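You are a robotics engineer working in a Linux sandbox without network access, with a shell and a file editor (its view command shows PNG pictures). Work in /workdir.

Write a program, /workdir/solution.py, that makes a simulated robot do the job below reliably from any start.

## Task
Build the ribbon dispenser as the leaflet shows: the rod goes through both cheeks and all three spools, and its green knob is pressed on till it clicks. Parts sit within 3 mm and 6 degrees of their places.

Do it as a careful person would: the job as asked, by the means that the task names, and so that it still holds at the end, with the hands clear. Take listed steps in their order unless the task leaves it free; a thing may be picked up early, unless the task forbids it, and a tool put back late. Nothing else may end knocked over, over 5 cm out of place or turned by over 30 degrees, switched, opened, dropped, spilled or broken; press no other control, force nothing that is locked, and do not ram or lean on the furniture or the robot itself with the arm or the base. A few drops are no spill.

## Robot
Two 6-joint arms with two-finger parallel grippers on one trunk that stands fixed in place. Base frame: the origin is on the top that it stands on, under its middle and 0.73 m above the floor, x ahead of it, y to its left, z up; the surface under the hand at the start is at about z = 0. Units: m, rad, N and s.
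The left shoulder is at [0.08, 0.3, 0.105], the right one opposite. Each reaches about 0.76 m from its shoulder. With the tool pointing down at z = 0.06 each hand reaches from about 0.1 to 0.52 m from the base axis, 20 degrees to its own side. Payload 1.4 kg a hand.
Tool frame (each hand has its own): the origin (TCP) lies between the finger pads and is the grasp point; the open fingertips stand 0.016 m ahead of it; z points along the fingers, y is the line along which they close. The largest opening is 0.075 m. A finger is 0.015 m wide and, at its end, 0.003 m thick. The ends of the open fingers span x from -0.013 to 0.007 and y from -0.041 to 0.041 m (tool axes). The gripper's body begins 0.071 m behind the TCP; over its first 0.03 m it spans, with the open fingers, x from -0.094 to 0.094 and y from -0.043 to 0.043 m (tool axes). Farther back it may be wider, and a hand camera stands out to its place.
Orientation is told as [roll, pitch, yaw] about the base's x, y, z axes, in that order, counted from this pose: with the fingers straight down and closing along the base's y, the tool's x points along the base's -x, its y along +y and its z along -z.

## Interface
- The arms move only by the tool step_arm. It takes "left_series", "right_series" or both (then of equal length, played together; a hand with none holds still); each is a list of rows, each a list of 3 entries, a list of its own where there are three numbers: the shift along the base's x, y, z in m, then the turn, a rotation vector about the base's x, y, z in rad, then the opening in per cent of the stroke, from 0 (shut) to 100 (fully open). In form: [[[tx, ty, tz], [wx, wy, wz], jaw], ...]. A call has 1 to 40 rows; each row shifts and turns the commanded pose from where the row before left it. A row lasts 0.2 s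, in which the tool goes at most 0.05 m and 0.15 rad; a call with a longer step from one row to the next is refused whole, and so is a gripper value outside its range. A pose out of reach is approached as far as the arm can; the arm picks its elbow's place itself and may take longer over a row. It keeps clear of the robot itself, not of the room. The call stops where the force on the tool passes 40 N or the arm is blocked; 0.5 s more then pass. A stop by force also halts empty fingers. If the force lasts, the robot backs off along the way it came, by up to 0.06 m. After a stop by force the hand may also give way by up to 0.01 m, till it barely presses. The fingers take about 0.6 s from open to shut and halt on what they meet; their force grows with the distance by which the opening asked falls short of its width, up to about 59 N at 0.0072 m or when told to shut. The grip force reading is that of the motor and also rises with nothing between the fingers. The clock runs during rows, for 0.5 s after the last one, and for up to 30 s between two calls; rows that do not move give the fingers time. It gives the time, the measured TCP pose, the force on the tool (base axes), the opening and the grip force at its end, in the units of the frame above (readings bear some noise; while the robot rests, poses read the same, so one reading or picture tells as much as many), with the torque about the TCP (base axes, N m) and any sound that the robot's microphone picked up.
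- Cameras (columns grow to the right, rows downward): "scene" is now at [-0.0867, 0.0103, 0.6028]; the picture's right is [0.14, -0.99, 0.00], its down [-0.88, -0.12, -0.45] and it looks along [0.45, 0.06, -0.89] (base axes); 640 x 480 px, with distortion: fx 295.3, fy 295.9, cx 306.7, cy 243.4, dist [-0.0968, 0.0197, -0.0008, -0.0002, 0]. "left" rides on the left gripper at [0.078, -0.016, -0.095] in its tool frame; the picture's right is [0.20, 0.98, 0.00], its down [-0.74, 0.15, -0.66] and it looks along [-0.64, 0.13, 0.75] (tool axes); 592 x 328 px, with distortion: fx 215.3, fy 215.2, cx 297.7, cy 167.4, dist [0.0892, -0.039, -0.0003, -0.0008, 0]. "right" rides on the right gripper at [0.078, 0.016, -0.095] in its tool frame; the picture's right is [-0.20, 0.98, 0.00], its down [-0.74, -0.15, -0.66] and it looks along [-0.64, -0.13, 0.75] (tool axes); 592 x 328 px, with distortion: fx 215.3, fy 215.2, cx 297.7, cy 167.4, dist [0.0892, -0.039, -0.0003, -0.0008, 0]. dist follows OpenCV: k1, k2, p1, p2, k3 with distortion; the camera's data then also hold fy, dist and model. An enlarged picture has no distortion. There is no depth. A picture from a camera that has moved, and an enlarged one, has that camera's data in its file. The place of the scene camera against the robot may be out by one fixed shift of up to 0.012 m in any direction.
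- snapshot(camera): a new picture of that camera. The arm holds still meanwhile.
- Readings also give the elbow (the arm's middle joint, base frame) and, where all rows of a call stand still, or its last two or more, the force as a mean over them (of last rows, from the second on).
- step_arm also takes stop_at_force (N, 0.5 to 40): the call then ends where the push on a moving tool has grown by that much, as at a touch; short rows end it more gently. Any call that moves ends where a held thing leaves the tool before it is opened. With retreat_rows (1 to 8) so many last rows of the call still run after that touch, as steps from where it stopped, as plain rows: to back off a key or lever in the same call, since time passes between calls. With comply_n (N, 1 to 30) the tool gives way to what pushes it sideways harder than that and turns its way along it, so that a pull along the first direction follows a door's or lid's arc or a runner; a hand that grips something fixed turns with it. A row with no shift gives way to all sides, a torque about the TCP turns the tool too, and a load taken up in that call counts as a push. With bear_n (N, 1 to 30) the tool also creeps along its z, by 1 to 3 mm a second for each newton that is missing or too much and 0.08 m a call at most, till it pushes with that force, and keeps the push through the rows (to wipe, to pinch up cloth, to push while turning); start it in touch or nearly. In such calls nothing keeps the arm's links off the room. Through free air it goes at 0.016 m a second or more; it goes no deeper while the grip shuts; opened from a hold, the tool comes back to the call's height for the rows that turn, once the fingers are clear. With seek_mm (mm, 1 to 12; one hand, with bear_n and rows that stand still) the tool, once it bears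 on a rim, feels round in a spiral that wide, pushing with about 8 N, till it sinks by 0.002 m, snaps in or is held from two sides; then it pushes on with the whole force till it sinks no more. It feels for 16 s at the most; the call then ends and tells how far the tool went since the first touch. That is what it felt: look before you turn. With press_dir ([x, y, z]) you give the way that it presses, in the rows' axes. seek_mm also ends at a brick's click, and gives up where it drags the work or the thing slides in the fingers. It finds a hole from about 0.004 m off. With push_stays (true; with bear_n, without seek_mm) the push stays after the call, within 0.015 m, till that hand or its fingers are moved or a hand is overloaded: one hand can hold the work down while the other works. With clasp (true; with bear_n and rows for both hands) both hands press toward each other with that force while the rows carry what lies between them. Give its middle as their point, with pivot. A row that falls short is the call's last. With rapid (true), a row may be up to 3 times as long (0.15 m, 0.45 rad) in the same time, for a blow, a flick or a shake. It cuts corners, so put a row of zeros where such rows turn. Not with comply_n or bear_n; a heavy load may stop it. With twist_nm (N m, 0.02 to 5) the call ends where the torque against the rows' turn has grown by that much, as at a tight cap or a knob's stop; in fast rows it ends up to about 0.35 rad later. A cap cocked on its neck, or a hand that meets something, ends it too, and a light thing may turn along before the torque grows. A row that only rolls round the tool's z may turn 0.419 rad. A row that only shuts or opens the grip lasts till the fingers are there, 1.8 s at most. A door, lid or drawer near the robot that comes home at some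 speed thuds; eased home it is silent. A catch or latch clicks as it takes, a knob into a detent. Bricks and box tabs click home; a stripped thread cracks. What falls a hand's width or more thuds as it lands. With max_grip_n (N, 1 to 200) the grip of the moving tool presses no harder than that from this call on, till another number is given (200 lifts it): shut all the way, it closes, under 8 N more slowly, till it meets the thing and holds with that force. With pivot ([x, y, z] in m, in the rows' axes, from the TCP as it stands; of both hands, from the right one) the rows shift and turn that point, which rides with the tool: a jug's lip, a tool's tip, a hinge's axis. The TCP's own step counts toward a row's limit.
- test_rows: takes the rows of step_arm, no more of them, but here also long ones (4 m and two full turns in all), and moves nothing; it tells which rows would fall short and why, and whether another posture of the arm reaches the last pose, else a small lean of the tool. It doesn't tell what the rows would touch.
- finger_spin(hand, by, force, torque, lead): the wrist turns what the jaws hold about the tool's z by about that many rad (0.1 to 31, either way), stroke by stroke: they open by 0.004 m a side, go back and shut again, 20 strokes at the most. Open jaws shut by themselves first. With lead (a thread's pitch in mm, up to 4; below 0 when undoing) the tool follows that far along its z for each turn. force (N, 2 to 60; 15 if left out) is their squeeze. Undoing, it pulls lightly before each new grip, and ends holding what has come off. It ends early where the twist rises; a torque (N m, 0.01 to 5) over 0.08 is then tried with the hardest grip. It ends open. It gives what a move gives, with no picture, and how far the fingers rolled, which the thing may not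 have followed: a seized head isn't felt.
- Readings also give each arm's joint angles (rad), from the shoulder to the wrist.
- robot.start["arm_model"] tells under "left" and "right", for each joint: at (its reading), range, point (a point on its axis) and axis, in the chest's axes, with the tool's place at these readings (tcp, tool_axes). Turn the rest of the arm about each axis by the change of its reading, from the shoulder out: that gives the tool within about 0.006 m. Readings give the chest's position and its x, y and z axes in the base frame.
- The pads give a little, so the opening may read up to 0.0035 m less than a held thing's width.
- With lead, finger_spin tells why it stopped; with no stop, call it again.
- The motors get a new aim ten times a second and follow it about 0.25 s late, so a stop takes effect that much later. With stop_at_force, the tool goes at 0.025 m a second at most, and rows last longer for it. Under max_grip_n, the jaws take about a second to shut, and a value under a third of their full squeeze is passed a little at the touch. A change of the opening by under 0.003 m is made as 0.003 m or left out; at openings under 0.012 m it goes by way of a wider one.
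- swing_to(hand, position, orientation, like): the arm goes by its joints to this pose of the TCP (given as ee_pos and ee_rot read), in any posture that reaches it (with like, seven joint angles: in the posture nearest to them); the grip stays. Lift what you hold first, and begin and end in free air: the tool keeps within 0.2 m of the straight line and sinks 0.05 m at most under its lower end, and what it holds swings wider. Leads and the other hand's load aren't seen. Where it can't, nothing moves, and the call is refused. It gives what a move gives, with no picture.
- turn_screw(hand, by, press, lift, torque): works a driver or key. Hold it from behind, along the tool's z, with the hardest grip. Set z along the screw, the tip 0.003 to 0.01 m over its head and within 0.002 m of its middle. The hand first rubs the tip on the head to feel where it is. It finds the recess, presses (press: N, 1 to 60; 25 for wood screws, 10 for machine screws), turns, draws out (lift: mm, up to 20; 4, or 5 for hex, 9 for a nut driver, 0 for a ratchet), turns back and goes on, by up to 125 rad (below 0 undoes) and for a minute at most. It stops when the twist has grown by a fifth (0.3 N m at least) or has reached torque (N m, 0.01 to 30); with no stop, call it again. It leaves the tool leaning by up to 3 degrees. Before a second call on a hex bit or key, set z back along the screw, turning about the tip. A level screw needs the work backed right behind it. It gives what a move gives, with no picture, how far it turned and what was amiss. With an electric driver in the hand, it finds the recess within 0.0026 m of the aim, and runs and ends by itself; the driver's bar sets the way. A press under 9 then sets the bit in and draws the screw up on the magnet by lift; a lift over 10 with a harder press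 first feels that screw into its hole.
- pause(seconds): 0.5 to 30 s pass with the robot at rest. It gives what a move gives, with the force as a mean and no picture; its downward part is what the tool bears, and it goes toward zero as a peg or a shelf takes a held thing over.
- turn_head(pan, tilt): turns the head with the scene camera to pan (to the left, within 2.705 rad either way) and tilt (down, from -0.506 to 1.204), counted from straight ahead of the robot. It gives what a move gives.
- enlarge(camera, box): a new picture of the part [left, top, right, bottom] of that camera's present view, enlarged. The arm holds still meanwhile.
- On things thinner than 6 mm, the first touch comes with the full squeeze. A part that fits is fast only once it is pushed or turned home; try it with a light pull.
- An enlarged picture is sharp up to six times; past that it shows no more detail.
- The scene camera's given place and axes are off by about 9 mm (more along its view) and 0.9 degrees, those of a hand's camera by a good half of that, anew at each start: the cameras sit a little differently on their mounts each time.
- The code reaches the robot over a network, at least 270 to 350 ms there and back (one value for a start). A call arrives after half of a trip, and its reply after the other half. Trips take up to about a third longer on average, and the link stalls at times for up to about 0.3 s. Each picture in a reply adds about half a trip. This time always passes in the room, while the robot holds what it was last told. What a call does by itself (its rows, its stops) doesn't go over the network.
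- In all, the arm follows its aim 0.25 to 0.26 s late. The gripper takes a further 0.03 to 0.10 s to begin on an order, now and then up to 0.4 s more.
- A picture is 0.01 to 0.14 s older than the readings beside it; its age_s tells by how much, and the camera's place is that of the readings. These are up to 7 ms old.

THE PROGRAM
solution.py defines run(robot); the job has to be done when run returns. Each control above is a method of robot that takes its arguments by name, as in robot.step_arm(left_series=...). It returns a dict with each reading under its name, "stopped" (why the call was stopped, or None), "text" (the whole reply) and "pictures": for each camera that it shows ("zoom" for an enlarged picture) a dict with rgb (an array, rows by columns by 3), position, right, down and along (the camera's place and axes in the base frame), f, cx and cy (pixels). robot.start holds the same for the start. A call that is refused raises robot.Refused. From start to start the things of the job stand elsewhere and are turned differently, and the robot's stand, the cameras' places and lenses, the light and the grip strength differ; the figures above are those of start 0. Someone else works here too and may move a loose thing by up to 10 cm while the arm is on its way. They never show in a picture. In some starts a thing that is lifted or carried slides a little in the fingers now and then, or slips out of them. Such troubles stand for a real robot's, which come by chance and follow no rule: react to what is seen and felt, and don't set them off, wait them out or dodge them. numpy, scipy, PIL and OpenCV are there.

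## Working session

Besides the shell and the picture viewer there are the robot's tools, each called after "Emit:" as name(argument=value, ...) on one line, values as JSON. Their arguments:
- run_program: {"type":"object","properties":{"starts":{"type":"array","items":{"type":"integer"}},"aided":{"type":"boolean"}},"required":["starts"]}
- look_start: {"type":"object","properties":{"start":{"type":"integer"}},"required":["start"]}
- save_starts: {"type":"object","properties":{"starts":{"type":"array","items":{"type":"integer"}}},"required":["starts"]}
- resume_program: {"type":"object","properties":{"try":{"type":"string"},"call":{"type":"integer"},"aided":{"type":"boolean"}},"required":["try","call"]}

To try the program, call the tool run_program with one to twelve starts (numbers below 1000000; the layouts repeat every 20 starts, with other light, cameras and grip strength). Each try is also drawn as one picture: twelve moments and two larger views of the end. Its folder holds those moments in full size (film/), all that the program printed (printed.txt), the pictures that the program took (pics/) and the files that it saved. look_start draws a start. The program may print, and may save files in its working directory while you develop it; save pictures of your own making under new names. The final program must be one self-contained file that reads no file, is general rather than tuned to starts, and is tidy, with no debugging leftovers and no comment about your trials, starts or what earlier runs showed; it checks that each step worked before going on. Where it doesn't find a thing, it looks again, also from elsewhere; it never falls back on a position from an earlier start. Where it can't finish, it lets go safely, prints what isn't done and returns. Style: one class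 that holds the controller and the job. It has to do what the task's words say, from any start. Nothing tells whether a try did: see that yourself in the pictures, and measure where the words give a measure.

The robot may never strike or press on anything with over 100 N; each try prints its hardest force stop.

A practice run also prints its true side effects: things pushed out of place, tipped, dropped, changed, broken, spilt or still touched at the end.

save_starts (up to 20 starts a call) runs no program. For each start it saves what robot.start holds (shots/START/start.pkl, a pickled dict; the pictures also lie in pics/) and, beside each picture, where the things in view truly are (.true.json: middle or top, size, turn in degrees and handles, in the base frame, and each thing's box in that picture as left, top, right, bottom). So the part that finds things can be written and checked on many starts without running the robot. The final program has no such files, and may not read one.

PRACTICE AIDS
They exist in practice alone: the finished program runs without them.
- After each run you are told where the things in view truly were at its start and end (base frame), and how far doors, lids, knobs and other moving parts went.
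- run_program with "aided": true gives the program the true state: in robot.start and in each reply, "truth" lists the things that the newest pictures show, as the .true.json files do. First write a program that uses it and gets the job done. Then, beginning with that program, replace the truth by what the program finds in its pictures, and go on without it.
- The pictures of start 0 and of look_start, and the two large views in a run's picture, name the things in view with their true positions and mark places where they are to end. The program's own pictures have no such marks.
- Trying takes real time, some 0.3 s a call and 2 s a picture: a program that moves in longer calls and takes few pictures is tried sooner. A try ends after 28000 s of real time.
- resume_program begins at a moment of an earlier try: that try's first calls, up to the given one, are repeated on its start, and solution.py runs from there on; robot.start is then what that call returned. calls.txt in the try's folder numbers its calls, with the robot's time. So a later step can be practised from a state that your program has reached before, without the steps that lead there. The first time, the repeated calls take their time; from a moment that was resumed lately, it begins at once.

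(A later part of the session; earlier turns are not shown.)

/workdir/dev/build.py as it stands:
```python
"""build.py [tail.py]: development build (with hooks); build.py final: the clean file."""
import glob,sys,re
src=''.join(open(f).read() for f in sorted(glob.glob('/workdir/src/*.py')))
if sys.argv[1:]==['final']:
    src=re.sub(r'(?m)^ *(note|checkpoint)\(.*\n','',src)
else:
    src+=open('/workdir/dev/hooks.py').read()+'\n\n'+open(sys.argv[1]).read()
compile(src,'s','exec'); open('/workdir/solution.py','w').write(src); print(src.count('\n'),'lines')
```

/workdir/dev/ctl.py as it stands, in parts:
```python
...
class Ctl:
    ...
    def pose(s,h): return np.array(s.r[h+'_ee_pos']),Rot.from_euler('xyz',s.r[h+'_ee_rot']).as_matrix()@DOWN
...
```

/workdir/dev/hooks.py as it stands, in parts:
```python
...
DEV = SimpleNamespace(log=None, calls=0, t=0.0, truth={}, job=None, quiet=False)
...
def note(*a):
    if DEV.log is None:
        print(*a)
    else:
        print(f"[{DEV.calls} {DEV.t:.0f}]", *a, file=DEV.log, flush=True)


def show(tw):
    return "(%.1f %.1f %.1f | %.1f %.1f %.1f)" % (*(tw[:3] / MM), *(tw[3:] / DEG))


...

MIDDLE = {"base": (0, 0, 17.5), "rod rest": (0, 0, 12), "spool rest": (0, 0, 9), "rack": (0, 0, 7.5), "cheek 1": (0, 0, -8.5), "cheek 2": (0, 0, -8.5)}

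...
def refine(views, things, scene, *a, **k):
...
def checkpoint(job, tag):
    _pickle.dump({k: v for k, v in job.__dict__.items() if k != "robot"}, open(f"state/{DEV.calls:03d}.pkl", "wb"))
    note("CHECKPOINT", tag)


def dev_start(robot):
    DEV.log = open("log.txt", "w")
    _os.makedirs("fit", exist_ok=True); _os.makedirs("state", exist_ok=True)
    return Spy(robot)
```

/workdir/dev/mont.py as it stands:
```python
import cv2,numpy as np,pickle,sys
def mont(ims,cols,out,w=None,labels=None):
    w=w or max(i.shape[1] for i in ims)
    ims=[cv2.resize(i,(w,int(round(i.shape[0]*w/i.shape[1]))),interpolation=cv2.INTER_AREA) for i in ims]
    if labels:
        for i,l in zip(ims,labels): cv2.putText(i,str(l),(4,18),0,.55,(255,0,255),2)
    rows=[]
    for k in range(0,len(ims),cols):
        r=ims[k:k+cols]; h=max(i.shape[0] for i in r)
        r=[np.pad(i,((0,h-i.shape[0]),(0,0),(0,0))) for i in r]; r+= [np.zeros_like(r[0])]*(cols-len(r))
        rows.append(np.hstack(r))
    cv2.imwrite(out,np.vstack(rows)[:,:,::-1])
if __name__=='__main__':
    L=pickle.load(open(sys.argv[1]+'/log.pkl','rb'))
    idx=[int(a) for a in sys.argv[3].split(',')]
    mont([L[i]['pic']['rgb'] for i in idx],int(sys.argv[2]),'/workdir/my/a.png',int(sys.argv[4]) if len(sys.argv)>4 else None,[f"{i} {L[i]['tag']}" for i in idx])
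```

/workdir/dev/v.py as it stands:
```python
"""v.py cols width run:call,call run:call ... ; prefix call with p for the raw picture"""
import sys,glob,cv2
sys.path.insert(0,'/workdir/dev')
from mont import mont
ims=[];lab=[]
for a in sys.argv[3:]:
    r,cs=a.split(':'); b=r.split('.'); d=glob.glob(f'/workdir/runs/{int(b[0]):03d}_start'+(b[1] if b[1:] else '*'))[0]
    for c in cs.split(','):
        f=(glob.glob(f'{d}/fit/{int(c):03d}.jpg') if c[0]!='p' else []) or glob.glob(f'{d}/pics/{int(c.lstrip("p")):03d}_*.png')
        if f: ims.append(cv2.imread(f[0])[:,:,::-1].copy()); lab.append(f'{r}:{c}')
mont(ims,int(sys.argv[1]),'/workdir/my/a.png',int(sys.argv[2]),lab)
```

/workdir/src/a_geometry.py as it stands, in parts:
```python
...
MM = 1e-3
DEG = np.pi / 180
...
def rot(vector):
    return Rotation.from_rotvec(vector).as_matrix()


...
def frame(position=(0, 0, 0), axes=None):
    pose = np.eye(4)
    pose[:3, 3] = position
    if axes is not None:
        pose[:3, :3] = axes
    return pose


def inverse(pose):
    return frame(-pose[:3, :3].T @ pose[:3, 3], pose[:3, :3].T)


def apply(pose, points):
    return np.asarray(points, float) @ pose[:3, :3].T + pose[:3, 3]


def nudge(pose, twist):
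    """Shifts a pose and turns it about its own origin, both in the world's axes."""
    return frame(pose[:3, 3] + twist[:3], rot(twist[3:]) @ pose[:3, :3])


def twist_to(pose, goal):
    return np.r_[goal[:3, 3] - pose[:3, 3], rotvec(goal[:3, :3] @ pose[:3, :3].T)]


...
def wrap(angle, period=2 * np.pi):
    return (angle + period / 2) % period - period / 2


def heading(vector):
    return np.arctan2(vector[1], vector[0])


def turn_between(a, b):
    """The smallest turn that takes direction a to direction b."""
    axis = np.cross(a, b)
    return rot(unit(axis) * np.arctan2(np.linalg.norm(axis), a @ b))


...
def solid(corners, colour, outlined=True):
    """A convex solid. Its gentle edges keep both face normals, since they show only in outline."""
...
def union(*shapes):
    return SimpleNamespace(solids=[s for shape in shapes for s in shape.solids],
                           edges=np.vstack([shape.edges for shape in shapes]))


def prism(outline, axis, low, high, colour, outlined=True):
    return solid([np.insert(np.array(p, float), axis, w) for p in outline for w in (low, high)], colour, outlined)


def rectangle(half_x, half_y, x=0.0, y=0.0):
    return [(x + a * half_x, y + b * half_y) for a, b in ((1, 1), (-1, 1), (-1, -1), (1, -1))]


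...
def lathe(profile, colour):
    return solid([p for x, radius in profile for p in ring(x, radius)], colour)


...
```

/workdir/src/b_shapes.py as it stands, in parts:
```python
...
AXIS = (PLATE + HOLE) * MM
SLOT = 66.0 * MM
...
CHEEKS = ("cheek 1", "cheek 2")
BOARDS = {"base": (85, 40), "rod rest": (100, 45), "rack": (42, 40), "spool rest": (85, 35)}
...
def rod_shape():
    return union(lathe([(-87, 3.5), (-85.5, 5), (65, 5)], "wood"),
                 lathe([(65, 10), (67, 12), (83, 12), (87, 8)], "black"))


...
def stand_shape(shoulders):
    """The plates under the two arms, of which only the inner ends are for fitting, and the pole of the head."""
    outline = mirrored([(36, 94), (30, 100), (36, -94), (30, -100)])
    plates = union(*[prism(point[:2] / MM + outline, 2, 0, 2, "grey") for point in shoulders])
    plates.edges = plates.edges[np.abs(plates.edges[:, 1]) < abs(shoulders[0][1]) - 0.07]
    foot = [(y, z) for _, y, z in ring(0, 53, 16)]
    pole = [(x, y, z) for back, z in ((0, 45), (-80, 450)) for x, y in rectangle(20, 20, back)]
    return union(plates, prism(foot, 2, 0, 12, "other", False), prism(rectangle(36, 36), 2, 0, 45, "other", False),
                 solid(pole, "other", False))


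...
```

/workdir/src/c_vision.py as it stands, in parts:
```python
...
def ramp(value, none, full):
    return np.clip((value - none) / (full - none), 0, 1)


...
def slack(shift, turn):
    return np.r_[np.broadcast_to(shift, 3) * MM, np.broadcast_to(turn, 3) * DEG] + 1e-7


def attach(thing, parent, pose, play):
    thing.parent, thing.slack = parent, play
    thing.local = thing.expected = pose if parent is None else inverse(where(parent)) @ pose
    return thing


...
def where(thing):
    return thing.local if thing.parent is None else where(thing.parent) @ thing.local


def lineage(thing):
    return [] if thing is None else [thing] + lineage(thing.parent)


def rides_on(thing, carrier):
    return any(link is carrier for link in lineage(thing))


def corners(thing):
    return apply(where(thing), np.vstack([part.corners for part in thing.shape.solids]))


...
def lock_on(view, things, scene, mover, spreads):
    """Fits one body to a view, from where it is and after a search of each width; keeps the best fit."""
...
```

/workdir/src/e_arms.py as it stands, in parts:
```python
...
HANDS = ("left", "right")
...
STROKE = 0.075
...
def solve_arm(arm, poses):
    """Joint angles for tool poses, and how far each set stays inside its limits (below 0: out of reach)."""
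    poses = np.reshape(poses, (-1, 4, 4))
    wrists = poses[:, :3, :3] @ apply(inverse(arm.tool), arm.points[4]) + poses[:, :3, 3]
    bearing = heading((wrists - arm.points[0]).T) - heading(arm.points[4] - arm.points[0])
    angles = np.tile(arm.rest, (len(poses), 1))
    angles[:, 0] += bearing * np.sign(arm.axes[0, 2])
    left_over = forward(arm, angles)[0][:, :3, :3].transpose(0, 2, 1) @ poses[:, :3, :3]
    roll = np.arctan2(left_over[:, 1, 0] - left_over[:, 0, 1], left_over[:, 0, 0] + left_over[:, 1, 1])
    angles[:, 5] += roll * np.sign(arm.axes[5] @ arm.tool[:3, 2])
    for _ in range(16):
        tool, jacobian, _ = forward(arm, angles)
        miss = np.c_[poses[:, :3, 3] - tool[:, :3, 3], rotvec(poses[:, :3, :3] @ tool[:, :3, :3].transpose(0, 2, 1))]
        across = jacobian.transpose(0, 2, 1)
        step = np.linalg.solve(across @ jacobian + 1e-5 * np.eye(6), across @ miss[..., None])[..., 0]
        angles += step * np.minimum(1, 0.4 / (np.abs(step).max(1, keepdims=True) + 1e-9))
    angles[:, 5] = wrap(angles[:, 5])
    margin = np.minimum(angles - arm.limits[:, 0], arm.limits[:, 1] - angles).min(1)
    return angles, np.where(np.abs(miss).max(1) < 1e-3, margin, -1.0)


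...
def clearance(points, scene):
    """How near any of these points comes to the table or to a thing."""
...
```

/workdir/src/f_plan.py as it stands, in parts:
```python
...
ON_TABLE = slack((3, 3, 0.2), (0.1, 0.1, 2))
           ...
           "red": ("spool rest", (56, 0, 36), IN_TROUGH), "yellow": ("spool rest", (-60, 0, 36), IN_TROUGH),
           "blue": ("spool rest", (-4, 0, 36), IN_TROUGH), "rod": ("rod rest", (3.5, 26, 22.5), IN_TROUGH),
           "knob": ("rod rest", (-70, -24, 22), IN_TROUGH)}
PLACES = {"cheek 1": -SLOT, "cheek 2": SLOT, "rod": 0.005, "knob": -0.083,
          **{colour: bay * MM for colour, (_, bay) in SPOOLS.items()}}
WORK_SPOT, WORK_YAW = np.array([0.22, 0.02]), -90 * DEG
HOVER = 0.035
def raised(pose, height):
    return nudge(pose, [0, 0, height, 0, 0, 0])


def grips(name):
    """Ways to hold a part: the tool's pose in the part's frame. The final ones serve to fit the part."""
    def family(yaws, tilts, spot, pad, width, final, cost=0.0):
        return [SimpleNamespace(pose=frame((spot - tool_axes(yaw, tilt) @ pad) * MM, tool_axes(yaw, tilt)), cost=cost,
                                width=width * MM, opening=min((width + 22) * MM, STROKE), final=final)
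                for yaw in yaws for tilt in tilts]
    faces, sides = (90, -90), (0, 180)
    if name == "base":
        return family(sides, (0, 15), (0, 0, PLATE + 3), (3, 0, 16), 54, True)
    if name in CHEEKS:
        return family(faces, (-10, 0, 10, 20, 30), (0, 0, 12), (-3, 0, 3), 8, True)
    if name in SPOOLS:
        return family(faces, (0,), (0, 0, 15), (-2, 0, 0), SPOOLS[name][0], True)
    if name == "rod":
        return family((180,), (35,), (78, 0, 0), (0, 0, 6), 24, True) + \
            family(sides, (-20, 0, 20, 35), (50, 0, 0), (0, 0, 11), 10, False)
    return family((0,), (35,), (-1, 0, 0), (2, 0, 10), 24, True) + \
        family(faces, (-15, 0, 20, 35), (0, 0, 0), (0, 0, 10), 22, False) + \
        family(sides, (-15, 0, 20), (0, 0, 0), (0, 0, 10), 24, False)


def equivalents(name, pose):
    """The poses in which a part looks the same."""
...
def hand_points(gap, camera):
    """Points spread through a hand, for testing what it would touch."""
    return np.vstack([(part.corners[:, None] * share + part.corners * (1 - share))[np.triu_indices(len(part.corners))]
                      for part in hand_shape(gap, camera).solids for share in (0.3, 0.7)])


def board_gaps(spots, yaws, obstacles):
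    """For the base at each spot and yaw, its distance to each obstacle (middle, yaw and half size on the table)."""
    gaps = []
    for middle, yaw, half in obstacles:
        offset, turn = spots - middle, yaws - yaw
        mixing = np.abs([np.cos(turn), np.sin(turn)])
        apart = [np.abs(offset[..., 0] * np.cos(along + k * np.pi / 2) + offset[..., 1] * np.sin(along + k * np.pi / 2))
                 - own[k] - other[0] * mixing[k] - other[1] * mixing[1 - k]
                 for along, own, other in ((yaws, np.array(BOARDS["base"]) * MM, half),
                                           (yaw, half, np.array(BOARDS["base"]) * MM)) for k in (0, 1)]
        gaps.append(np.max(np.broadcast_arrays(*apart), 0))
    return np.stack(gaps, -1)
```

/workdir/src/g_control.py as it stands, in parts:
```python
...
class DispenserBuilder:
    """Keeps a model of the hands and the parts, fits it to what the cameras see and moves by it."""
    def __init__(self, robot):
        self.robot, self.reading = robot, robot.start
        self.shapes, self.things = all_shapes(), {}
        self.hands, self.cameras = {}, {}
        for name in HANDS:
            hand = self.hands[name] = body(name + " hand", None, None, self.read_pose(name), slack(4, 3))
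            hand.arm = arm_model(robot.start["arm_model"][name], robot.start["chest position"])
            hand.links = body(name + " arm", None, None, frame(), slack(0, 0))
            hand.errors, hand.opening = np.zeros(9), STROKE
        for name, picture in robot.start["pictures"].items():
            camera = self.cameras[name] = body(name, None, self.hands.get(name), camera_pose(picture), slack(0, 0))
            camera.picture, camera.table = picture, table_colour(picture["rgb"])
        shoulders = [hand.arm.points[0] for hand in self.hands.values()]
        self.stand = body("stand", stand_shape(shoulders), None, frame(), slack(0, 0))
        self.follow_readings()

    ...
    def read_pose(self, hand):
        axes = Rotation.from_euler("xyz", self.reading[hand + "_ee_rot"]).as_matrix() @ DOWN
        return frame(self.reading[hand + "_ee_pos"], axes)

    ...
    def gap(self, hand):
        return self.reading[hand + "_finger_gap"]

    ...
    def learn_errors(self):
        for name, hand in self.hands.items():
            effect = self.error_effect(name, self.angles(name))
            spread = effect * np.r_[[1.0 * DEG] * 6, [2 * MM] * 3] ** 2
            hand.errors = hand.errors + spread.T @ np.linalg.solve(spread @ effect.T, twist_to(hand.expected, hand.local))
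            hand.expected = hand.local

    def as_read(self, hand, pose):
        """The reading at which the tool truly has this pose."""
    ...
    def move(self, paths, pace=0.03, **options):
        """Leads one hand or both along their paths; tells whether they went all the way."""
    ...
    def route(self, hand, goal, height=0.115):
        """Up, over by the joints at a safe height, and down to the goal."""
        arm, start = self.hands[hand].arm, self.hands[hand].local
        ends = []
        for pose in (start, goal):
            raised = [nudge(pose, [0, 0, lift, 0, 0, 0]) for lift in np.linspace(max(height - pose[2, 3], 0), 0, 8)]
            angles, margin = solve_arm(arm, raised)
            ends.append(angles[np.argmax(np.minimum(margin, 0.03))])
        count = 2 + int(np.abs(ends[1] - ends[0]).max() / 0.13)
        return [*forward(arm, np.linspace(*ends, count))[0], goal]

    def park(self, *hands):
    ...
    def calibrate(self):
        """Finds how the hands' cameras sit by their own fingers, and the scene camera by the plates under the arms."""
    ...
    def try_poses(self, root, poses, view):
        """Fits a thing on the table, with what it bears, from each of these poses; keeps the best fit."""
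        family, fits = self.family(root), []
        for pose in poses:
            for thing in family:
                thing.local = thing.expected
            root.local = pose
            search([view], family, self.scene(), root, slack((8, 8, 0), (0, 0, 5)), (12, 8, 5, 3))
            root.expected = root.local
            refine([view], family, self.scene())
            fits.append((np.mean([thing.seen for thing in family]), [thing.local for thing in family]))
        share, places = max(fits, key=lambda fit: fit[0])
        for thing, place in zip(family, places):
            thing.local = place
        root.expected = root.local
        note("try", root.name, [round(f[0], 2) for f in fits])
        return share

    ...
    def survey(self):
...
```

```bash
cd /workdir && python3 - <<'E'
s=open('/workdir/src/b_shapes.py').read()
s=s.replace('''    return union(lathe([(-87, 3.5), (-85.5, 5), (65, 5)], "wood"),
                 lathe([(65, 10), (67, 12), (83, 12), (87, 8)], "black"))''','''    return union(lathe([(-163, 3.5), (-161.5, 5), (-11, 5)], "wood"),
                 lathe([(-11, 10), (-9, 12), (7, 12), (11, 8)], "black"))''')
s=s.replace('''                 solid(pole, "other", False))''','''                 solid(pole, "other", False),
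                 *[prism(rectangle(40, 40, *point[:2] / MM), 2, 2, 150, "other", False) for point in shoulders])''')
open('/workdir/src/b_shapes.py','w').write(s)
s=open('/workdir/src/f_plan.py').read()
s=s.replace('(3.5, 26, 22.5)','(79.5, 26, 22.5)').replace('"rod": 0.005','"rod": 0.081').replace('(78, 0, 0)','(2, 0, 0)').replace('(50, 0, 0)','(-30, 0, 0)')
s+='''

def grid(*ranges):
    return np.stack(np.meshgrid(*ranges, indexing="ij"), -1).reshape(-1, len(ranges))


def work_place(obstacles):
    """Where the base is free and lies across between the arms, with the knob's end on the left: x, y and yaw."""
    places = grid(np.arange(0.13, 0.33, 0.005), np.arange(-0.08, 0.12, 0.005), WORK_YAW + np.arange(-20, 21, 5) * DEG)
    room = board_gaps(places[:, :2], places[:, 2], obstacles).min(-1)
    cost = np.linalg.norm((places[:, :2] - WORK_SPOT) * [1, 1.5], axis=1) + 0.15 * np.abs(places[:, 2] - WORK_YAW)
    return places[np.argmin(cost + 4 * np.maximum(0, 0.02 - room))]


def base_way(start, end, obstacles):
    """Places from start to end that keep the base off the obstacles, or else over the lowest; and their heights."""
    vias = grid(np.arange(0.1, 0.34, 0.02), np.arange(-0.16, 0.17, 0.02), [0, 0.15, 0.5], [0, 0.15, 0.5])
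    turn = end[2] - start[2]
    stops = [np.broadcast_to(start, (len(vias), 3)), np.c_[vias[:, :2], start[2] + turn * vias[:, 2]],
             np.c_[vias[:, :2], end[2] - turn * vias[:, 3]], np.broadcast_to(end, (len(vias), 3))]
    ways = np.concatenate([np.linspace(a, b, 13, axis=1)[:, 1:] for a, b in zip(stops, stops[1:])], 1)
    gaps = board_gaps(ways[..., :2], ways[..., 2], obstacles)
    tops = np.array([obstacle[3] for obstacle in obstacles])
    length = np.linalg.norm(vias[:, :2] - start[:2], axis=1) + np.linalg.norm(vias[:, :2] - end[:2], axis=1)
    best = np.argmin((ramp(gaps, 0.025, -0.01) ** 2 * tops).sum((1, 2)) + 0.1 * length)
    return ways[best], ((gaps[best] < 0.008) * tops).max(-1)
'''
s=s.replace('for middle, yaw, half in obstacles','for middle, yaw, half, _ in obstacles').replace('(middle, yaw and half size on the table)','(middle, yaw, half size, height)')
open('/workdir/src/f_plan.py','w').write(s)
s=open('/workdir/src/e_arms.py').read()
s=s.replace('''    return angles, np.where(np.abs(miss)''','''    margin = np.minimum(margin, angles[:, 2] - 0.3)
    return angles, np.where(np.abs(miss)''')
open('/workdir/src/e_arms.py','w').write(s)
s=open('/workdir/dev/hooks.py').read()
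s=s.replace('MIDDLE = {','MIDDLE = {"rod": (-76, 0, 0), ')
open('/workdir/dev/hooks.py','w').write(s)
s=open('/workdir/src/g_control.py').read()
s=s.replace('hand.errors, hand.opening = np.zeros(9), STROKE','hand.errors, hand.opening, hand.load, hand.grip = np.zeros(9), STROKE, None, None')
s=s.replace('[round(f[0], 2) for f in fits]','np.array([f[0] for f in fits])')
s=s.replace('''            raised = [nudge(pose, [0, 0, lift, 0, 0, 0]) for lift in np.linspace(max(height - pose[2, 3], 0), 0, 8)]
            angles, margin = solve_arm(arm, raised)''','''            lifts = np.linspace(max(height - pose[2, 3], 0), 0, 8)
            angles, margin = solve_arm(arm, [raised(pose, lift) for lift in lifts])''')
s=s.replace('''            hand.expected = hand.local

''','''            note("   hand", name, show(twist_to(hand.expected, hand.local)), "error", show(twist_to(self.read_pose(name), hand.local)), self.angles(name).tolist()) if not np.allclose(hand.expected, hand.local) else None
            hand.expected = hand.local

''')
s+='''
    def look(self, cameras, names, focus=None):
        """Fits these things, and the hands whose cameras see them, to new pictures."""
        things, scene = [self.things[name] for name in names], self.scene()
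        focus = np.vstack([corners(thing) for thing in things]) if focus is None else focus
        views = [self.view(camera, focus) for camera in cameras]
        held = [thing for thing in things if any(thing is hand.load for hand in self.hands.values())]
        standing = [thing for thing in things if thing.name not in [load.name for load in held]]
        root = lineage(standing[0])[-1] if standing else None
        for view in views:
            hand = view.camera.parent
            if hand is not None and hand.load is not None and hand.load.name in names:
                lock_on(view, [hand.load], scene, hand.load, [hand.load.slack])
            if standing and hand is None:
                lock_on(view, standing, scene, root, [root.slack])
            elif standing:
                lock_on(view, standing, scene, hand, [hand.slack / 2, hand.slack])
        refine(views, things, scene, (4, 3, 2.5))
        self.learn_errors()
        if standing:
            root.expected = root.local = frame(root.local[:3, 3] * [1, 1, 0], rot(Z * heading(root.local[:3, 0])))

    # ------------------------------------------------------------ handling parts

    def easiest(self, hand, name, poses, grip):
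        """Of these poses of a part, the one at which the hand best manages this grip: its cost and its index."""
        arm, tools = self.hands[hand].arm, np.array(poses) @ grip.pose
        lean, tilt = np.arcsin(np.abs(tools[:, 2, 1]).clip(0, 1)) / DEG, np.arctan2(-tools[:, 2, 0], -tools[:, 2, 2]) / DEG
        upright = np.flatnonzero((lean < 25) & (np.abs(tilt) < 62))
        if not len(upright):
            return np.inf, None
        both = [raised(tool, lift) for tool in tools[upright] for lift in (0, HOVER)]
        margin = solve_arm(arm, both)[1].reshape(-1, 2).min(1)
        cost = np.abs(tilt[upright] - 20) / 40 + lean[upright] / 15 + 2 * ramp(margin, 0.35, 0.05) ** 2
        others = [thing for thing in self.things.values() if not rides_on(thing, self.things[name])] + [self.stand]
        for k in np.argsort(cost):
            if margin[k] > 0.06 and clearance(apply(tools[upright[k]], self.bulk(hand, grip.opening)), others) > MM / 2:
                return cost[k] + grip.cost, upright[k]
        return np.inf, None

    def bulk(self, hand, opening):
        if (hand, opening) not in self.shapes:
            self.shapes[hand, opening] = hand_points(opening, self.cameras[hand].local)
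        return self.shapes[hand, opening]

    def best_carry(self, name, start, goal, hands, final):
        """The easiest hand and grip that take a part from one pose to another."""
        best = SimpleNamespace(cost=np.inf)
        starts, goals = equivalents(name, start), equivalents(name, goal)
        for hand in hands:
            for grip in grips(name):
                take, first = self.easiest(hand, name, starts, grip) if grip.final or not final else (np.inf, None)
                put, last = self.easiest(hand, name, goals, grip) if take < best.cost else (np.inf, None)
                if take + 2 * put < best.cost:
                    best = SimpleNamespace(cost=take + 2 * put, hand=hand, grip=grip, goal=goals[last],
                                           turn=inverse(start) @ starts[first])
        return best

    def go(self, hand, path, pace=0.03, **options):
        """Moves a hand and makes sure that it got there with its load."""
        arrived = self.move({hand: path}, pace, **options)
        load = self.hands[hand].load
        if load is not None and self.gap(hand) < self.hands[hand].grip.width - 0.005:
            raise RuntimeError(f"the {load.name} has left the hand")
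        if not arrived or path and np.linalg.norm(twist_to(self.hands[hand].local, path[-1])[:3]) > 0.02:
            raise RuntimeError(f"the {hand} hand did not get to its place")

    def settle(self, hand, pose, within=0.8 * MM):
        for _ in range(4):
            miss = twist_to(self.hands[hand].local, pose)
            note("   miss", show(miss))
            if np.linalg.norm(miss[:3]) + 0.03 * np.linalg.norm(miss[3:]) < within:
                break
            self.go(hand, [pose], 0.01)

    def set_fingers(self, hand, opening, **options):
        self.hands[hand].opening = opening
        self.move({hand: []}, **options)

    def pick(self, name, carry, force):
        thing, hand, grip = self.things[name], self.hands[carry.hand], carry.grip
        names = [member.name for member in self.family(lineage(thing)[-1])]

        def aim():
            return where(thing) @ carry.turn @ grip.pose

        hand.opening = STROKE
        self.go(carry.hand, self.route(carry.hand, raised(aim(), HOVER + 0.015)), 0.04)
        self.look(["scene", carry.hand], names)
        hand.opening = grip.opening
        self.go(carry.hand, [raised(aim(), HOVER)], 0.008)
        self.go(carry.hand, [aim()], 0.008)
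        self.look([carry.hand], names)
        self.settle(carry.hand, aim(), 1.5 * MM)
        self.set_fingers(carry.hand, 0, max_grip_n=force)
        if abs(self.gap(carry.hand) - grip.width + MM) > 4 * MM:
            raise RuntimeError(f"the fingers missed the {name}")
        held = inverse(hand.local) @ where(thing) @ carry.turn
        held = frame(axes=turn_between((held @ grip.pose)[:3, 1], Y)) @ held
        held[1, 3] -= (held @ grip.pose)[1, 3]
        closing = np.abs(grip.pose[:3, 1]) > 0.5
        turn = np.where(closing, 5, 0.7) * [name in (*CHEEKS, "base"), 1, 1]
        attach(thing, hand, hand.local @ held, slack(np.where(closing, 0.5, 3), turn))
        hand.load, hand.grip = thing, grip

    def tool_for(self, hand, pose):
        """The tool's pose that brings its load to this pose."""
        return pose @ inverse(self.hands[hand].load.local)

    def release(self, hand, parent, pose, play):
        gripper = self.hands[hand]
        self.set_fingers(hand, min(gripper.grip.width + 0.007, STROKE))
        attach(gripper.load, parent, pose, play)
        gripper.load = None
        self.go(hand, [raised(gripper.local, HOVER + 0.01)], 0.012)

    # ------------------------------------------------------------ the job

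    def obstacles(self):
        found = [(np.zeros(2), 0.0, np.array([0.045, 0.045]), 0.3)]
        for name in ("rack", "spool rest", "rod rest"):
            board = self.things[name]
            top = max(corners(thing)[:, 2].max() for thing in self.family(board))
            found.append((board.local[:2, 3], heading(board.local[:3, 0]), np.array(BOARDS[name]) * MM, top))
        return found

    def base_move(self, start, end, obstacles):
        """The hand, grip and way that bring the base to its work place, or as near it as one grip can."""
        best = SimpleNamespace(cost=np.inf)
        short = wrap(end[2] - start[2])
        for turn in (short, short - np.sign(short) * 2 * np.pi):
            way, tops = base_way(start, np.r_[end[:2], start[2] + turn], obstacles)
            lift = np.clip(tops[tops < 0.2].max(initial=0) + 0.012, 0.03, 0.085)
            poses = [frame((x, y, lift), rot(Z * yaw)) for x, y, yaw in [start, *way]]
            for hand in HANDS:
                for grip in grips("base"):
                    take, _ = self.easiest(hand, "base", [self.things["base"].local], grip)
                    margin = np.minimum.accumulate(solve_arm(self.hands[hand].arm, np.array(poses) @ grip.pose)[1])
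                    stops = np.flatnonzero((margin[1:] > 0.1) & ((tops == 0) | (np.arange(len(way)) == len(way) - 1)))
                    if not len(stops):
                        continue
                    last = stops[-1]
                    rest = np.abs(way[last] - way[-1]) @ [10, 10, 1]
                    cost = 0.1 * take + 10 * (rest > 1e-6) + rest + 0.3 * abs(turn) + 20 * lift - min(margin[last + 1], 0.4)
                    if cost < best.cost:
                        best = SimpleNamespace(cost=cost, hand=hand, grip=grip, turn=frame(), poses=poses[:last + 2])
        return best

    def place_base(self):
        base = self.things["base"]
        for _ in range(4):
            obstacles = self.obstacles()
            start, end = np.r_[base.local[:2, 3], heading(base.local[:3, 0])], work_place(obstacles)
            if np.linalg.norm(end[:2] - start[:2]) < 0.015 and abs(wrap(end[2] - start[2])) < 8 * DEG:
                return
            carry = self.base_move(start, end, obstacles)
            if carry.cost == np.inf:
                break
            note("base", start, end, carry.hand, carry.cost, carry.poses[-1][:3, 3])
            self.park(*set(HANDS) - {carry.hand})
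            self.pick("base", carry, 45)
            down = raised(carry.poses[-1], -carry.poses[-1][2, 3])
            path = [carry.poses[0], *carry.poses[:0:-2][::-1]]
            self.go(carry.hand, [self.tool_for(carry.hand, pose) for pose in path], 0.018)
            self.go(carry.hand, [self.tool_for(carry.hand, raised(down, -2 * MM))], 0.006)
            self.release(carry.hand, None, down, ON_TABLE)
            self.park(carry.hand)
            self.look(["scene"], ["base"])
        raise RuntimeError("the base could not be brought between the arms")
'''
open('/workdir/src/g_control.py','w').write(s)
E
cat > dev/r_a.py <<'E'
def run(robot):
    job = DispenserBuilder(dev_start(robot))
    job.calibrate()
    checkpoint(job, "calibrated")
    job.survey()
    checkpoint(job, "surveyed")
    _pickle.dump(DEV.truth, open("truth.pkl", "wb"))
    job.place_base()
    checkpoint(job, "base")
    base = job.things["base"]
    name = "cheek 2"
    seat = frame((-SLOT, 0, AXIS))
    carry = job.best_carry(name, where(job.things[name]), where(base) @ seat, HANDS, True)
    note("carry", carry.cost, carry.hand)
    seat = inverse(where(base)) @ carry.goal
    job.pick(name, carry, 40)
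    h = carry.hand
    job.go(h, [raised(job.hands[h].local, 0.02)], 0.005)
    job.go(h, job.route(h, job.tool_for(h, raised(where(base) @ seat, 0.035)), 0.135))
    for up in (0.035, 0.016, 0.016):
        job.settle(h, job.tool_for(h, raised(where(base) @ seat, up)))
        job.look(["scene", h], [name, "base"], None if up > .02 else corners(job.things[name]))
        note("off", show(twist_to(raised(where(base) @ seat, up), where(job.things[name]))), "held", show(twist_to(job.things[name].expected, job.things[name].local)))
    job.seat = seat
    checkpoint(job, "hover")
E
python3 dev/build.py dev/r_a.py
```

```text
1264 lines
```

Emit:
run_program(starts=[12], aided=true)

```text
start 12: the program ran to its end; ended at 86 s after 59 calls; force stops 0; side effects: rb cheek0 is still touched; picture: runs/008_start12/film.png
truly, at the start (base frame, m): dispenser base middle [0.254, 0.055, 0.018], turned 64.0 degrees; red ribbon spool middle [0.395, 0.176, 0.036], turned 86.0 degrees; yellow ribbon spool middle [0.404, 0.291, 0.036], turned 86.0 degrees; blue ribbon spool middle [0.4, 0.236, 0.036], turned 86.0 degrees; dispenser cheek middle [0.261, 0.217, 0.037], turned 26.0 degrees; dispenser cheek middle [0.308, 0.239, 0.037], turned 26.0 degrees; dispenser rod middle [0.318, -0.201, 0.023], turned -97.0 degrees; end knob middle [0.284, -0.12, 0.022], turned 86.0 degrees; spool rest middle [0.399, 0.232, 0.009], turned -94.0 degrees; letter l type block middle [0.386, 0.414, 0.012], turned -84.0 degrees; slotted rack middle [0.285, 0.228, 0.008], turned -64.0 degrees; lock wedge middle [0.296, 0.424, 0.011], turned -86.0 degrees; rod rest middle [0.294, -0.193, 0.012], turned -101.0 degrees; letter a type block middle [0.373, 0.486, 0.012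], turned -80.0 degrees; letter t type block middle [0.293, 0.495, 0.012], turned -105.0 degrees; dispenser leaflet middle [0.588, 0.099, 0.133], turned -99.0 degrees
truly, at the end (base frame, m): dispenser base middle [0.227, 0.039, 0.018], turned -90.0 degrees; red ribbon spool middle [0.395, 0.176, 0.036], turned 86.0 degrees; yellow ribbon spool middle [0.404, 0.291, 0.036], turned 86.0 degrees; blue ribbon spool middle [0.4, 0.236, 0.036], turned 86.0 degrees; dispenser cheek middle [0.227, 0.106, 0.054], turned 90.0 degrees; dispenser cheek middle [0.308, 0.239, 0.037], turned 26.0 degrees; dispenser rod middle [0.318, -0.201, 0.023], turned -97.0 degrees; end knob middle [0.284, -0.12, 0.022], turned 86.0 degrees; slotted rack middle [0.285, 0.228, 0.008], turned -64.0 degrees; spool rest middle [0.399, 0.232, 0.009], turned -94.0 degrees; rod rest middle [0.294, -0.193, 0.012], turned -101.0 degrees; lock wedge middle [0.296, 0.424, 0.011], turned -86.0 degrees; letter l type block middle [0.386, 0.414, 0.012], turned -84.0 degrees; dispenser leaflet middle [0.588, 0.099, 0.133], turned -99.0 degrees; letter t type block middle [0.293, 0.495, 0.012], turned -105.0 degrees; letter a type block middle [0.373, 0.486, 0.012], turned -80.0 degrees
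```

```bash
cd /workdir && cat runs/008*/log.txt | cut -c1-230
```

```text
[2 4]   step 10  l [209.  410.  129.9] F[1.8 1.1 1.1] g75.0/0 r [ 209.9 -409.5  130.2] F[0.9 0.3 1.2] g75.0/0 
[3 4]   fit ['scene3'] stand:0.80/185 
[5 4]   fit ['scene4', 'scene5'] stand:0.60/138 
[6 4]   fit ['left6'] left hand:0.70/75 
[7 4]   fit ['right7'] right hand:0.82/92 
[7 4] CHECKPOINT calibrated
[9 4]   fit ['scene9'] base:0.78/389 err(-0.4 -0.5 -0.4 y-0.1)
[9 4]   fit ['scene9'] base:0.72/361 err(-0.4 -0.6 -0.5 y180.0)
[9 4] try base [0.78 0.72]
[10 4]   fit ['scene10'] rod rest:0.97/415 err(0.7 -0.7 0.1 y-0.1) rod:0.14/39 err(-48.2 15.4 -0.3 y-4.0) knob:0.00/0 err(20.7 -147.1 0.1 y-7.1)
[10 4]   fit ['scene10'] rod rest:0.97/341 err(0.5 -0.7 0.0 y-0.1) rod:0.85/247 err(1.4 -0.8 -0.5 y-4.6) knob:0.69/75 err(0.3 -1.0 -0.0 y-8.0)
[10 4] try rod rest [0.37 0.84]
[11 4]   fit ['scene11'] rack:0.88/250 err(0.3 1.5 -0.4 y89.8) cheek 1:0.86/174 err(1.1 2.0 0.6 y0.0) cheek 2:0.79/139 err(0.8 1.1 0.1 y-0.0)
[11 4]   fit ['scene11'] rack:0.68/176 err(-2.3 2.1 -0.5 y-0.1) cheek 1:0.15/26 err(10.5 36.2 0.1 y89.9) cheek 2:0.19/32 err(33.3 -10.9 0.1 y89.8)
[11 4] try rack [0.84 0.34]
[12 4]   fit ['scene12'] spool rest:0.39/196 err(4.3 9.7 0.0 y-0.5) red:0.23/98 err(12.6 121.4 0.1 y-0.4) yellow:0.12/48 err(-5.7 -110.2 -0.1 y-0.0) blue:0.85/349 err(2.5 1.7 0.5 y-0.5)
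[12 4]   fit ['scene12'] spool rest:0.52/262 err(3.6 1.4 0.1 y-0.5) red:0.78/330 err(2.7 1.1 0.4 y-0.5) yellow:0.79/330 err(2.9 3.2 0.6 y-0.6) blue:0.85/349 err(2.5 1.7 0.5 y-0.5)
[12 4] try spool rest [0.4  0.74]
[12 4] CHECKPOINT surveyed
[12 4] base [0.25 0.05 1.12] [ 0.22  0.02 -1.57] left 1.400245593729256 [0.22 0.02 0.03]
[13 18]   step 20  l [256.9  57.3  90.2] F[ 2.3 -0.9  0.7] g75.0/0 
[15 18]    lock base [408, 409]
[15 18]    lock left hand [117, 253, 296]
[15 18]   fit ['scene14', 'left15'] base:0.80,0.58/692 err(-0.3 -0.6 -0.4 y0.0)
[15 18]    hand left (-0.8 6.2 -3.7 | 7.1 1.0 -4.0) error (-0.8 6.2 -3.7 | 7.1 1.0 -4.0) [0.757, 0.098, 1.862, 1.176, 1.576, 1.873]
[16 21]   step 3  l [255.6  50.1  72.9] F[ 0.9 -1.5  0.3] g75.0/0 
[17 22]   step 4  l [256.4  50.6  43.5] F[-0.3 -0.2  2.7] g75.0/0 
[18 22]    lock left hand [288, 289, 263]
[18 22]   fit ['left18'] base:0.58/291 err(-0.3 -1.2 -0.5 y-0.1)
[18 22]    hand left (0.0 1.2 -1.9 | -2.7 2.2 0.3) error (-1.2 6.9 -8.5 | 4.3 3.0 -3.4) [0.735, 0.061, 2.121, 0.85, 1.497, 1.929]
[18 22]    miss (-0.1 -1.0 2.0 | 3.1 -1.5 -1.1)
[19 25]   step 1  l [254.7  48.8  43.5] F[-0.3  2.2  1.2] g75.0/0 
[19 25]    miss (1.4 0.5 2.0 | 0.8 -0.1 -0.1)
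[20 26]   step 1  l [255.6  48.6  43.1] F[-1.8  0.9  0. ] g75.0/0 
[20 26]    miss (0.5 0.6 2.3 | -0.3 -0.0 0.2)
[21 27]   step 1  l [257.4  48.7  43.6] F[-0.1  1.  -1.2] g75.0/0 
[21 27]    miss (-1.3 0.5 1.9 | -0.5 0.4 -0.1)
[22 28]   step 1  l [256.9  48.4  43.7] F[-1.1  1.1 -0.1] g75.0/0 
[23 30]   step 1 {'max_grip_n': 45} l [256.4  48.9  43.8] F[1.  0.2 1.3] g54.0/46 
[24 37]   step 32  l [215.1   9.6  66.4] F[ 0.1  1.5 -3.4] g54.0/46 
[25 39]   step 5  l [212.8   7.7  42. ] F[-0.8  0.8 -2.1] g54.0/46 
[26 40]   step 1  l [212.9   8.1  42.2] F[-0.9  0.6 -0.4] g60.9/0 
[27 42]   step 4  l [211.5  11.   82.6] F[-0.5  0.9 -1.1] g60.9/0 
[28 46]   step 15  l [213.8 410.3 129.9] F[0.7 0.7 0.7] g60.9/0 
[29 46]    lock base [90, 236]
[29 46]   fit ['scene29'] base:0.48/238 err(-0.3 -13.9 -0.5 y-0.1)
[29 46] CHECKPOINT base
[29 46] carry 0.030132684756703502 left
[30 51]   step 16  l [256.9 216.5 109.9] F[ 1.1 -0.1  1.2] g75.0/0 
[32 51]    lock rack [310, 281]
[32 51]    lock left hand [248, 432, 431]
[32 51]   fit ['scene31', 'left32'] rack:0.72,0.83/381 err(0.3 1.4 -0.4 y89.7) cheek 1:0.17,0.90/122 err(0.9 2.0 0.1 y-0.3) cheek 2:0.73,0.94/268 err(1.2 1.2 0.3 y-0.1)
[32 51]    hand left (1.0 3.3 -5.8 | -0.3 -0.8 0.3) error (2.7 8.0 -6.9 | 3.0 2.9 -2.4) [0.339, -0.426, 2.222, 0.997, 1.332, -0.667]
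[33 54]   step 2  l [258.5 213.1 101.6] F[ 2.1 -0.7  1.8] g31.1/0 
[34 56]   step 5  l [259.1 212.1  66.5] F[-0.3 -0.2  1.6] g31.1/0 
[35 56]    lock left hand [445, 428, 409]
[35 56]   fit ['left35'] rack:0.77/196 err(-0.5 1.4 -0.5 y89.7) cheek 1:0.88/131 err(0.2 1.9 0.1 y-0.2) cheek 2:0.93/105 err(0.3 1.3 -0.1 y-0.0)
[35 56]    hand left (1.4 -0.0 -0.2 | -0.4 -0.0 -0.2) error (2.7 8.6 -7.3 | 2.6 2.8 -2.6) [0.353, -0.398, 2.381, 0.81, 1.323, -0.689]
[35 56]    miss (-2.2 1.0 0.0 | 0.1 1.0 0.3)
[36 58]   step 1  l [257.5 214.3  64.1] F[-0.5 -1.   0.4] g31.1/0 
[36 58]    miss (-0.4 -1.2 2.3 | -0.3 0.3 -0.2)
[37 59]   step 1  l [256.6 213.7  63.8] F[-0.2  0.4  0.1] g31.1/0 
[37 59]    miss (0.5 -0.7 2.5 | -0.4 -0.1 0.1)
[38 60]   step 1  l [257.5 212.7  66.8] F[ 0.   1.7 -1.8] g31.1/0 
[38 60]    miss (-0.6 0.4 -0.4 | -0.3 0.0 0.1)
[39 62]   step 1 {'max_grip_n': 40} l [257.3 212.8  66.6] F[2.1 0.3 0.2] g7.8/42 
[40 64]   step 4  l [256.3 213.8  84.6] F[ 0.6 -0.6 -0.9] g7.8/42 
[41 68]   step 17  l [219.5  78.9 111.6] F[ 0.7 -1.7  1. ] g7.8/42 
[41 68]    miss (-2.7 0.5 -3.7 | -0.5 0.2 0.0)
[42 69]   step 1  l [217.   79.1 104.3] F[ 0.6 -0.2  0.8] g7.8/42 
[42 69]    miss (-0.1 0.1 3.5 | -0.9 0.3 -0.4)
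[43 70]   step 1  l [217.8  78.6 106.5] F[ 0.4 -0.9 -0.6] g7.8/42 
[43 70]    miss (-1.0 0.7 1.5 | -0.2 0.6 -0.0)
[44 71]   step 1  l [217.8  78.7 106.5] F[ 0.6 -0.7  0.8] g7.8/42 
[44 71]    miss (-1.0 0.6 1.5 | -0.2 0.6 -0.0)
[45 72]   step 1  l [217.2  79.  107.3] F[-0.1 -1.1  0.3] g7.8/42 
[47 72]    lock base [224, 426]
[47 72]    lock cheek 2 [113, 115]
[47 72]    lock left hand [305, 465, 306]
[47 72]   fit ['scene46', 'left47'] cheek 2:0.80,0.80/171 err(1.1 0.6 -0.5 y-0.4) base:0.87,0.94/902 err(-0.4 0.2 -0.4 y-0.0)
[47 72]    hand left (1.5 7.3 1.2 | 0.5 0.0 -0.2) error (8.1 19.1 -9.1 | 6.0 2.2 -2.9) [0.995, -0.178, 2.056, 0.981, 1.859, 1.014]
[47 72] off (3.2 -6.8 0.4 | 0.7 -1.8 -0.4) held (-0.8 0.2 0.6 | -0.0 -1.1 0.1)
[47 72]    miss (-2.7 6.9 -19.2 | -0.7 1.8 0.4)
[48 76]   step 3  l [216.2  85.9  87.1] F[-1.5  0.7 -0.1] g7.8/42 
[48 76]    miss (-0.8 -0.4 0.6 | -0.7 0.3 -0.2)
[49 77]   step 1  l [216.4  85.4  86.4] F[0.4 0.3 0.1] g7.8/42 
[49 77]    miss (-1.0 0.0 1.4 | -0.5 0.4 -0.2)
[50 78]   step 1  l [215.8  85.5  84.4] F[ 0.4 -0.5  0.9] g7.8/42 
[50 78]    miss (-0.5 -0.1 3.4 | -0.4 0.6 0.2)
[51 79]   step 1  l [216.4  85.6  85.4] F[-1.2  1.8 -2.2] g7.8/42 
[53 79]    lock base [440, 439]
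[53 79]    lock cheek 2 [111, 111]
[53 79]    lock left hand [473, 474, 474]
[53 79]   fit ['scene52', 'left53'] cheek 2:0.85,0.95/169 err(1.3 0.0 -0.2 y-0.2) base:0.88,0.95/913 err(-0.1 0.3 -0.4 y0.0)
[53 79]    hand left (0.3 -0.4 0.2 | 0.1 -0.2 -0.0) error (7.5 19.2 -8.8 | 6.0 2.1 -3.0) [0.969, -0.19, 2.152, 0.895, 1.834, 1.002]
[53 79] off (1.6 -0.3 -2.3 | -0.2 0.8 -0.2) held (-1.0 0.2 0.7 | 0.4 0.5 0.1)
[53 79]    miss (-1.8 0.2 2.3 | 0.2 -0.8 0.2)
[54 82]   step 1  l [216.1  84.6  86.5] F[ 0.6 -0.6  1.6] g7.8/42 
[54 82]    miss (-1.7 1.2 1.2 | -0.3 0.4 -0.1)
[55 83]   step 1  l [215.9  85.   86.1] F[ 1.2 -2.1 -0.2] g7.8/42 
[55 83]    miss (-1.4 0.7 1.6 | -0.2 0.4 -0.2)
[56 84]   step 1  l [215.8  85.   86.1] F[ 1.8 -0.5  1.7] g7.8/42 
[56 84]    miss (-1.4 0.7 1.6 | -0.4 0.7 -0.1)
[57 85]   step 1  l [214.7  86.   85.5] F[ 1.  -0.8  0.6] g7.8/42 
[59 85]    lock base [441, 440]
[59 85]    lock cheek 2 [118, 117]
[59 85]    lock left hand [474, 474, 474]
[59 85]   fit ['scene58', 'left59'] cheek 2:0.67,0.97/196 err(1.5 0.4 -0.3 y0.3) base:0.88,0.95/917 err(-0.3 0.3 -0.4 y-0.1)
[59 85]    hand left (0.9 0.6 -0.2 | -0.1 0.0 0.1) error (8.5 19.8 -8.8 | 6.1 2.1 -2.8) [0.991, -0.199, 2.159, 0.897, 1.864, 1.023]
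[59 85] off (1.5 1.0 -2.4 | 0.5 -1.1 0.3) held (-1.1 0.3 1.0 | 0.2 -0.0 0.1)
[59 85] CHECKPOINT hover
```

```bash
cd /workdir && python3 dev/v.py 3 600 8:14,29,58,15,18,35,47,53,59
```

```text
(no output)
```

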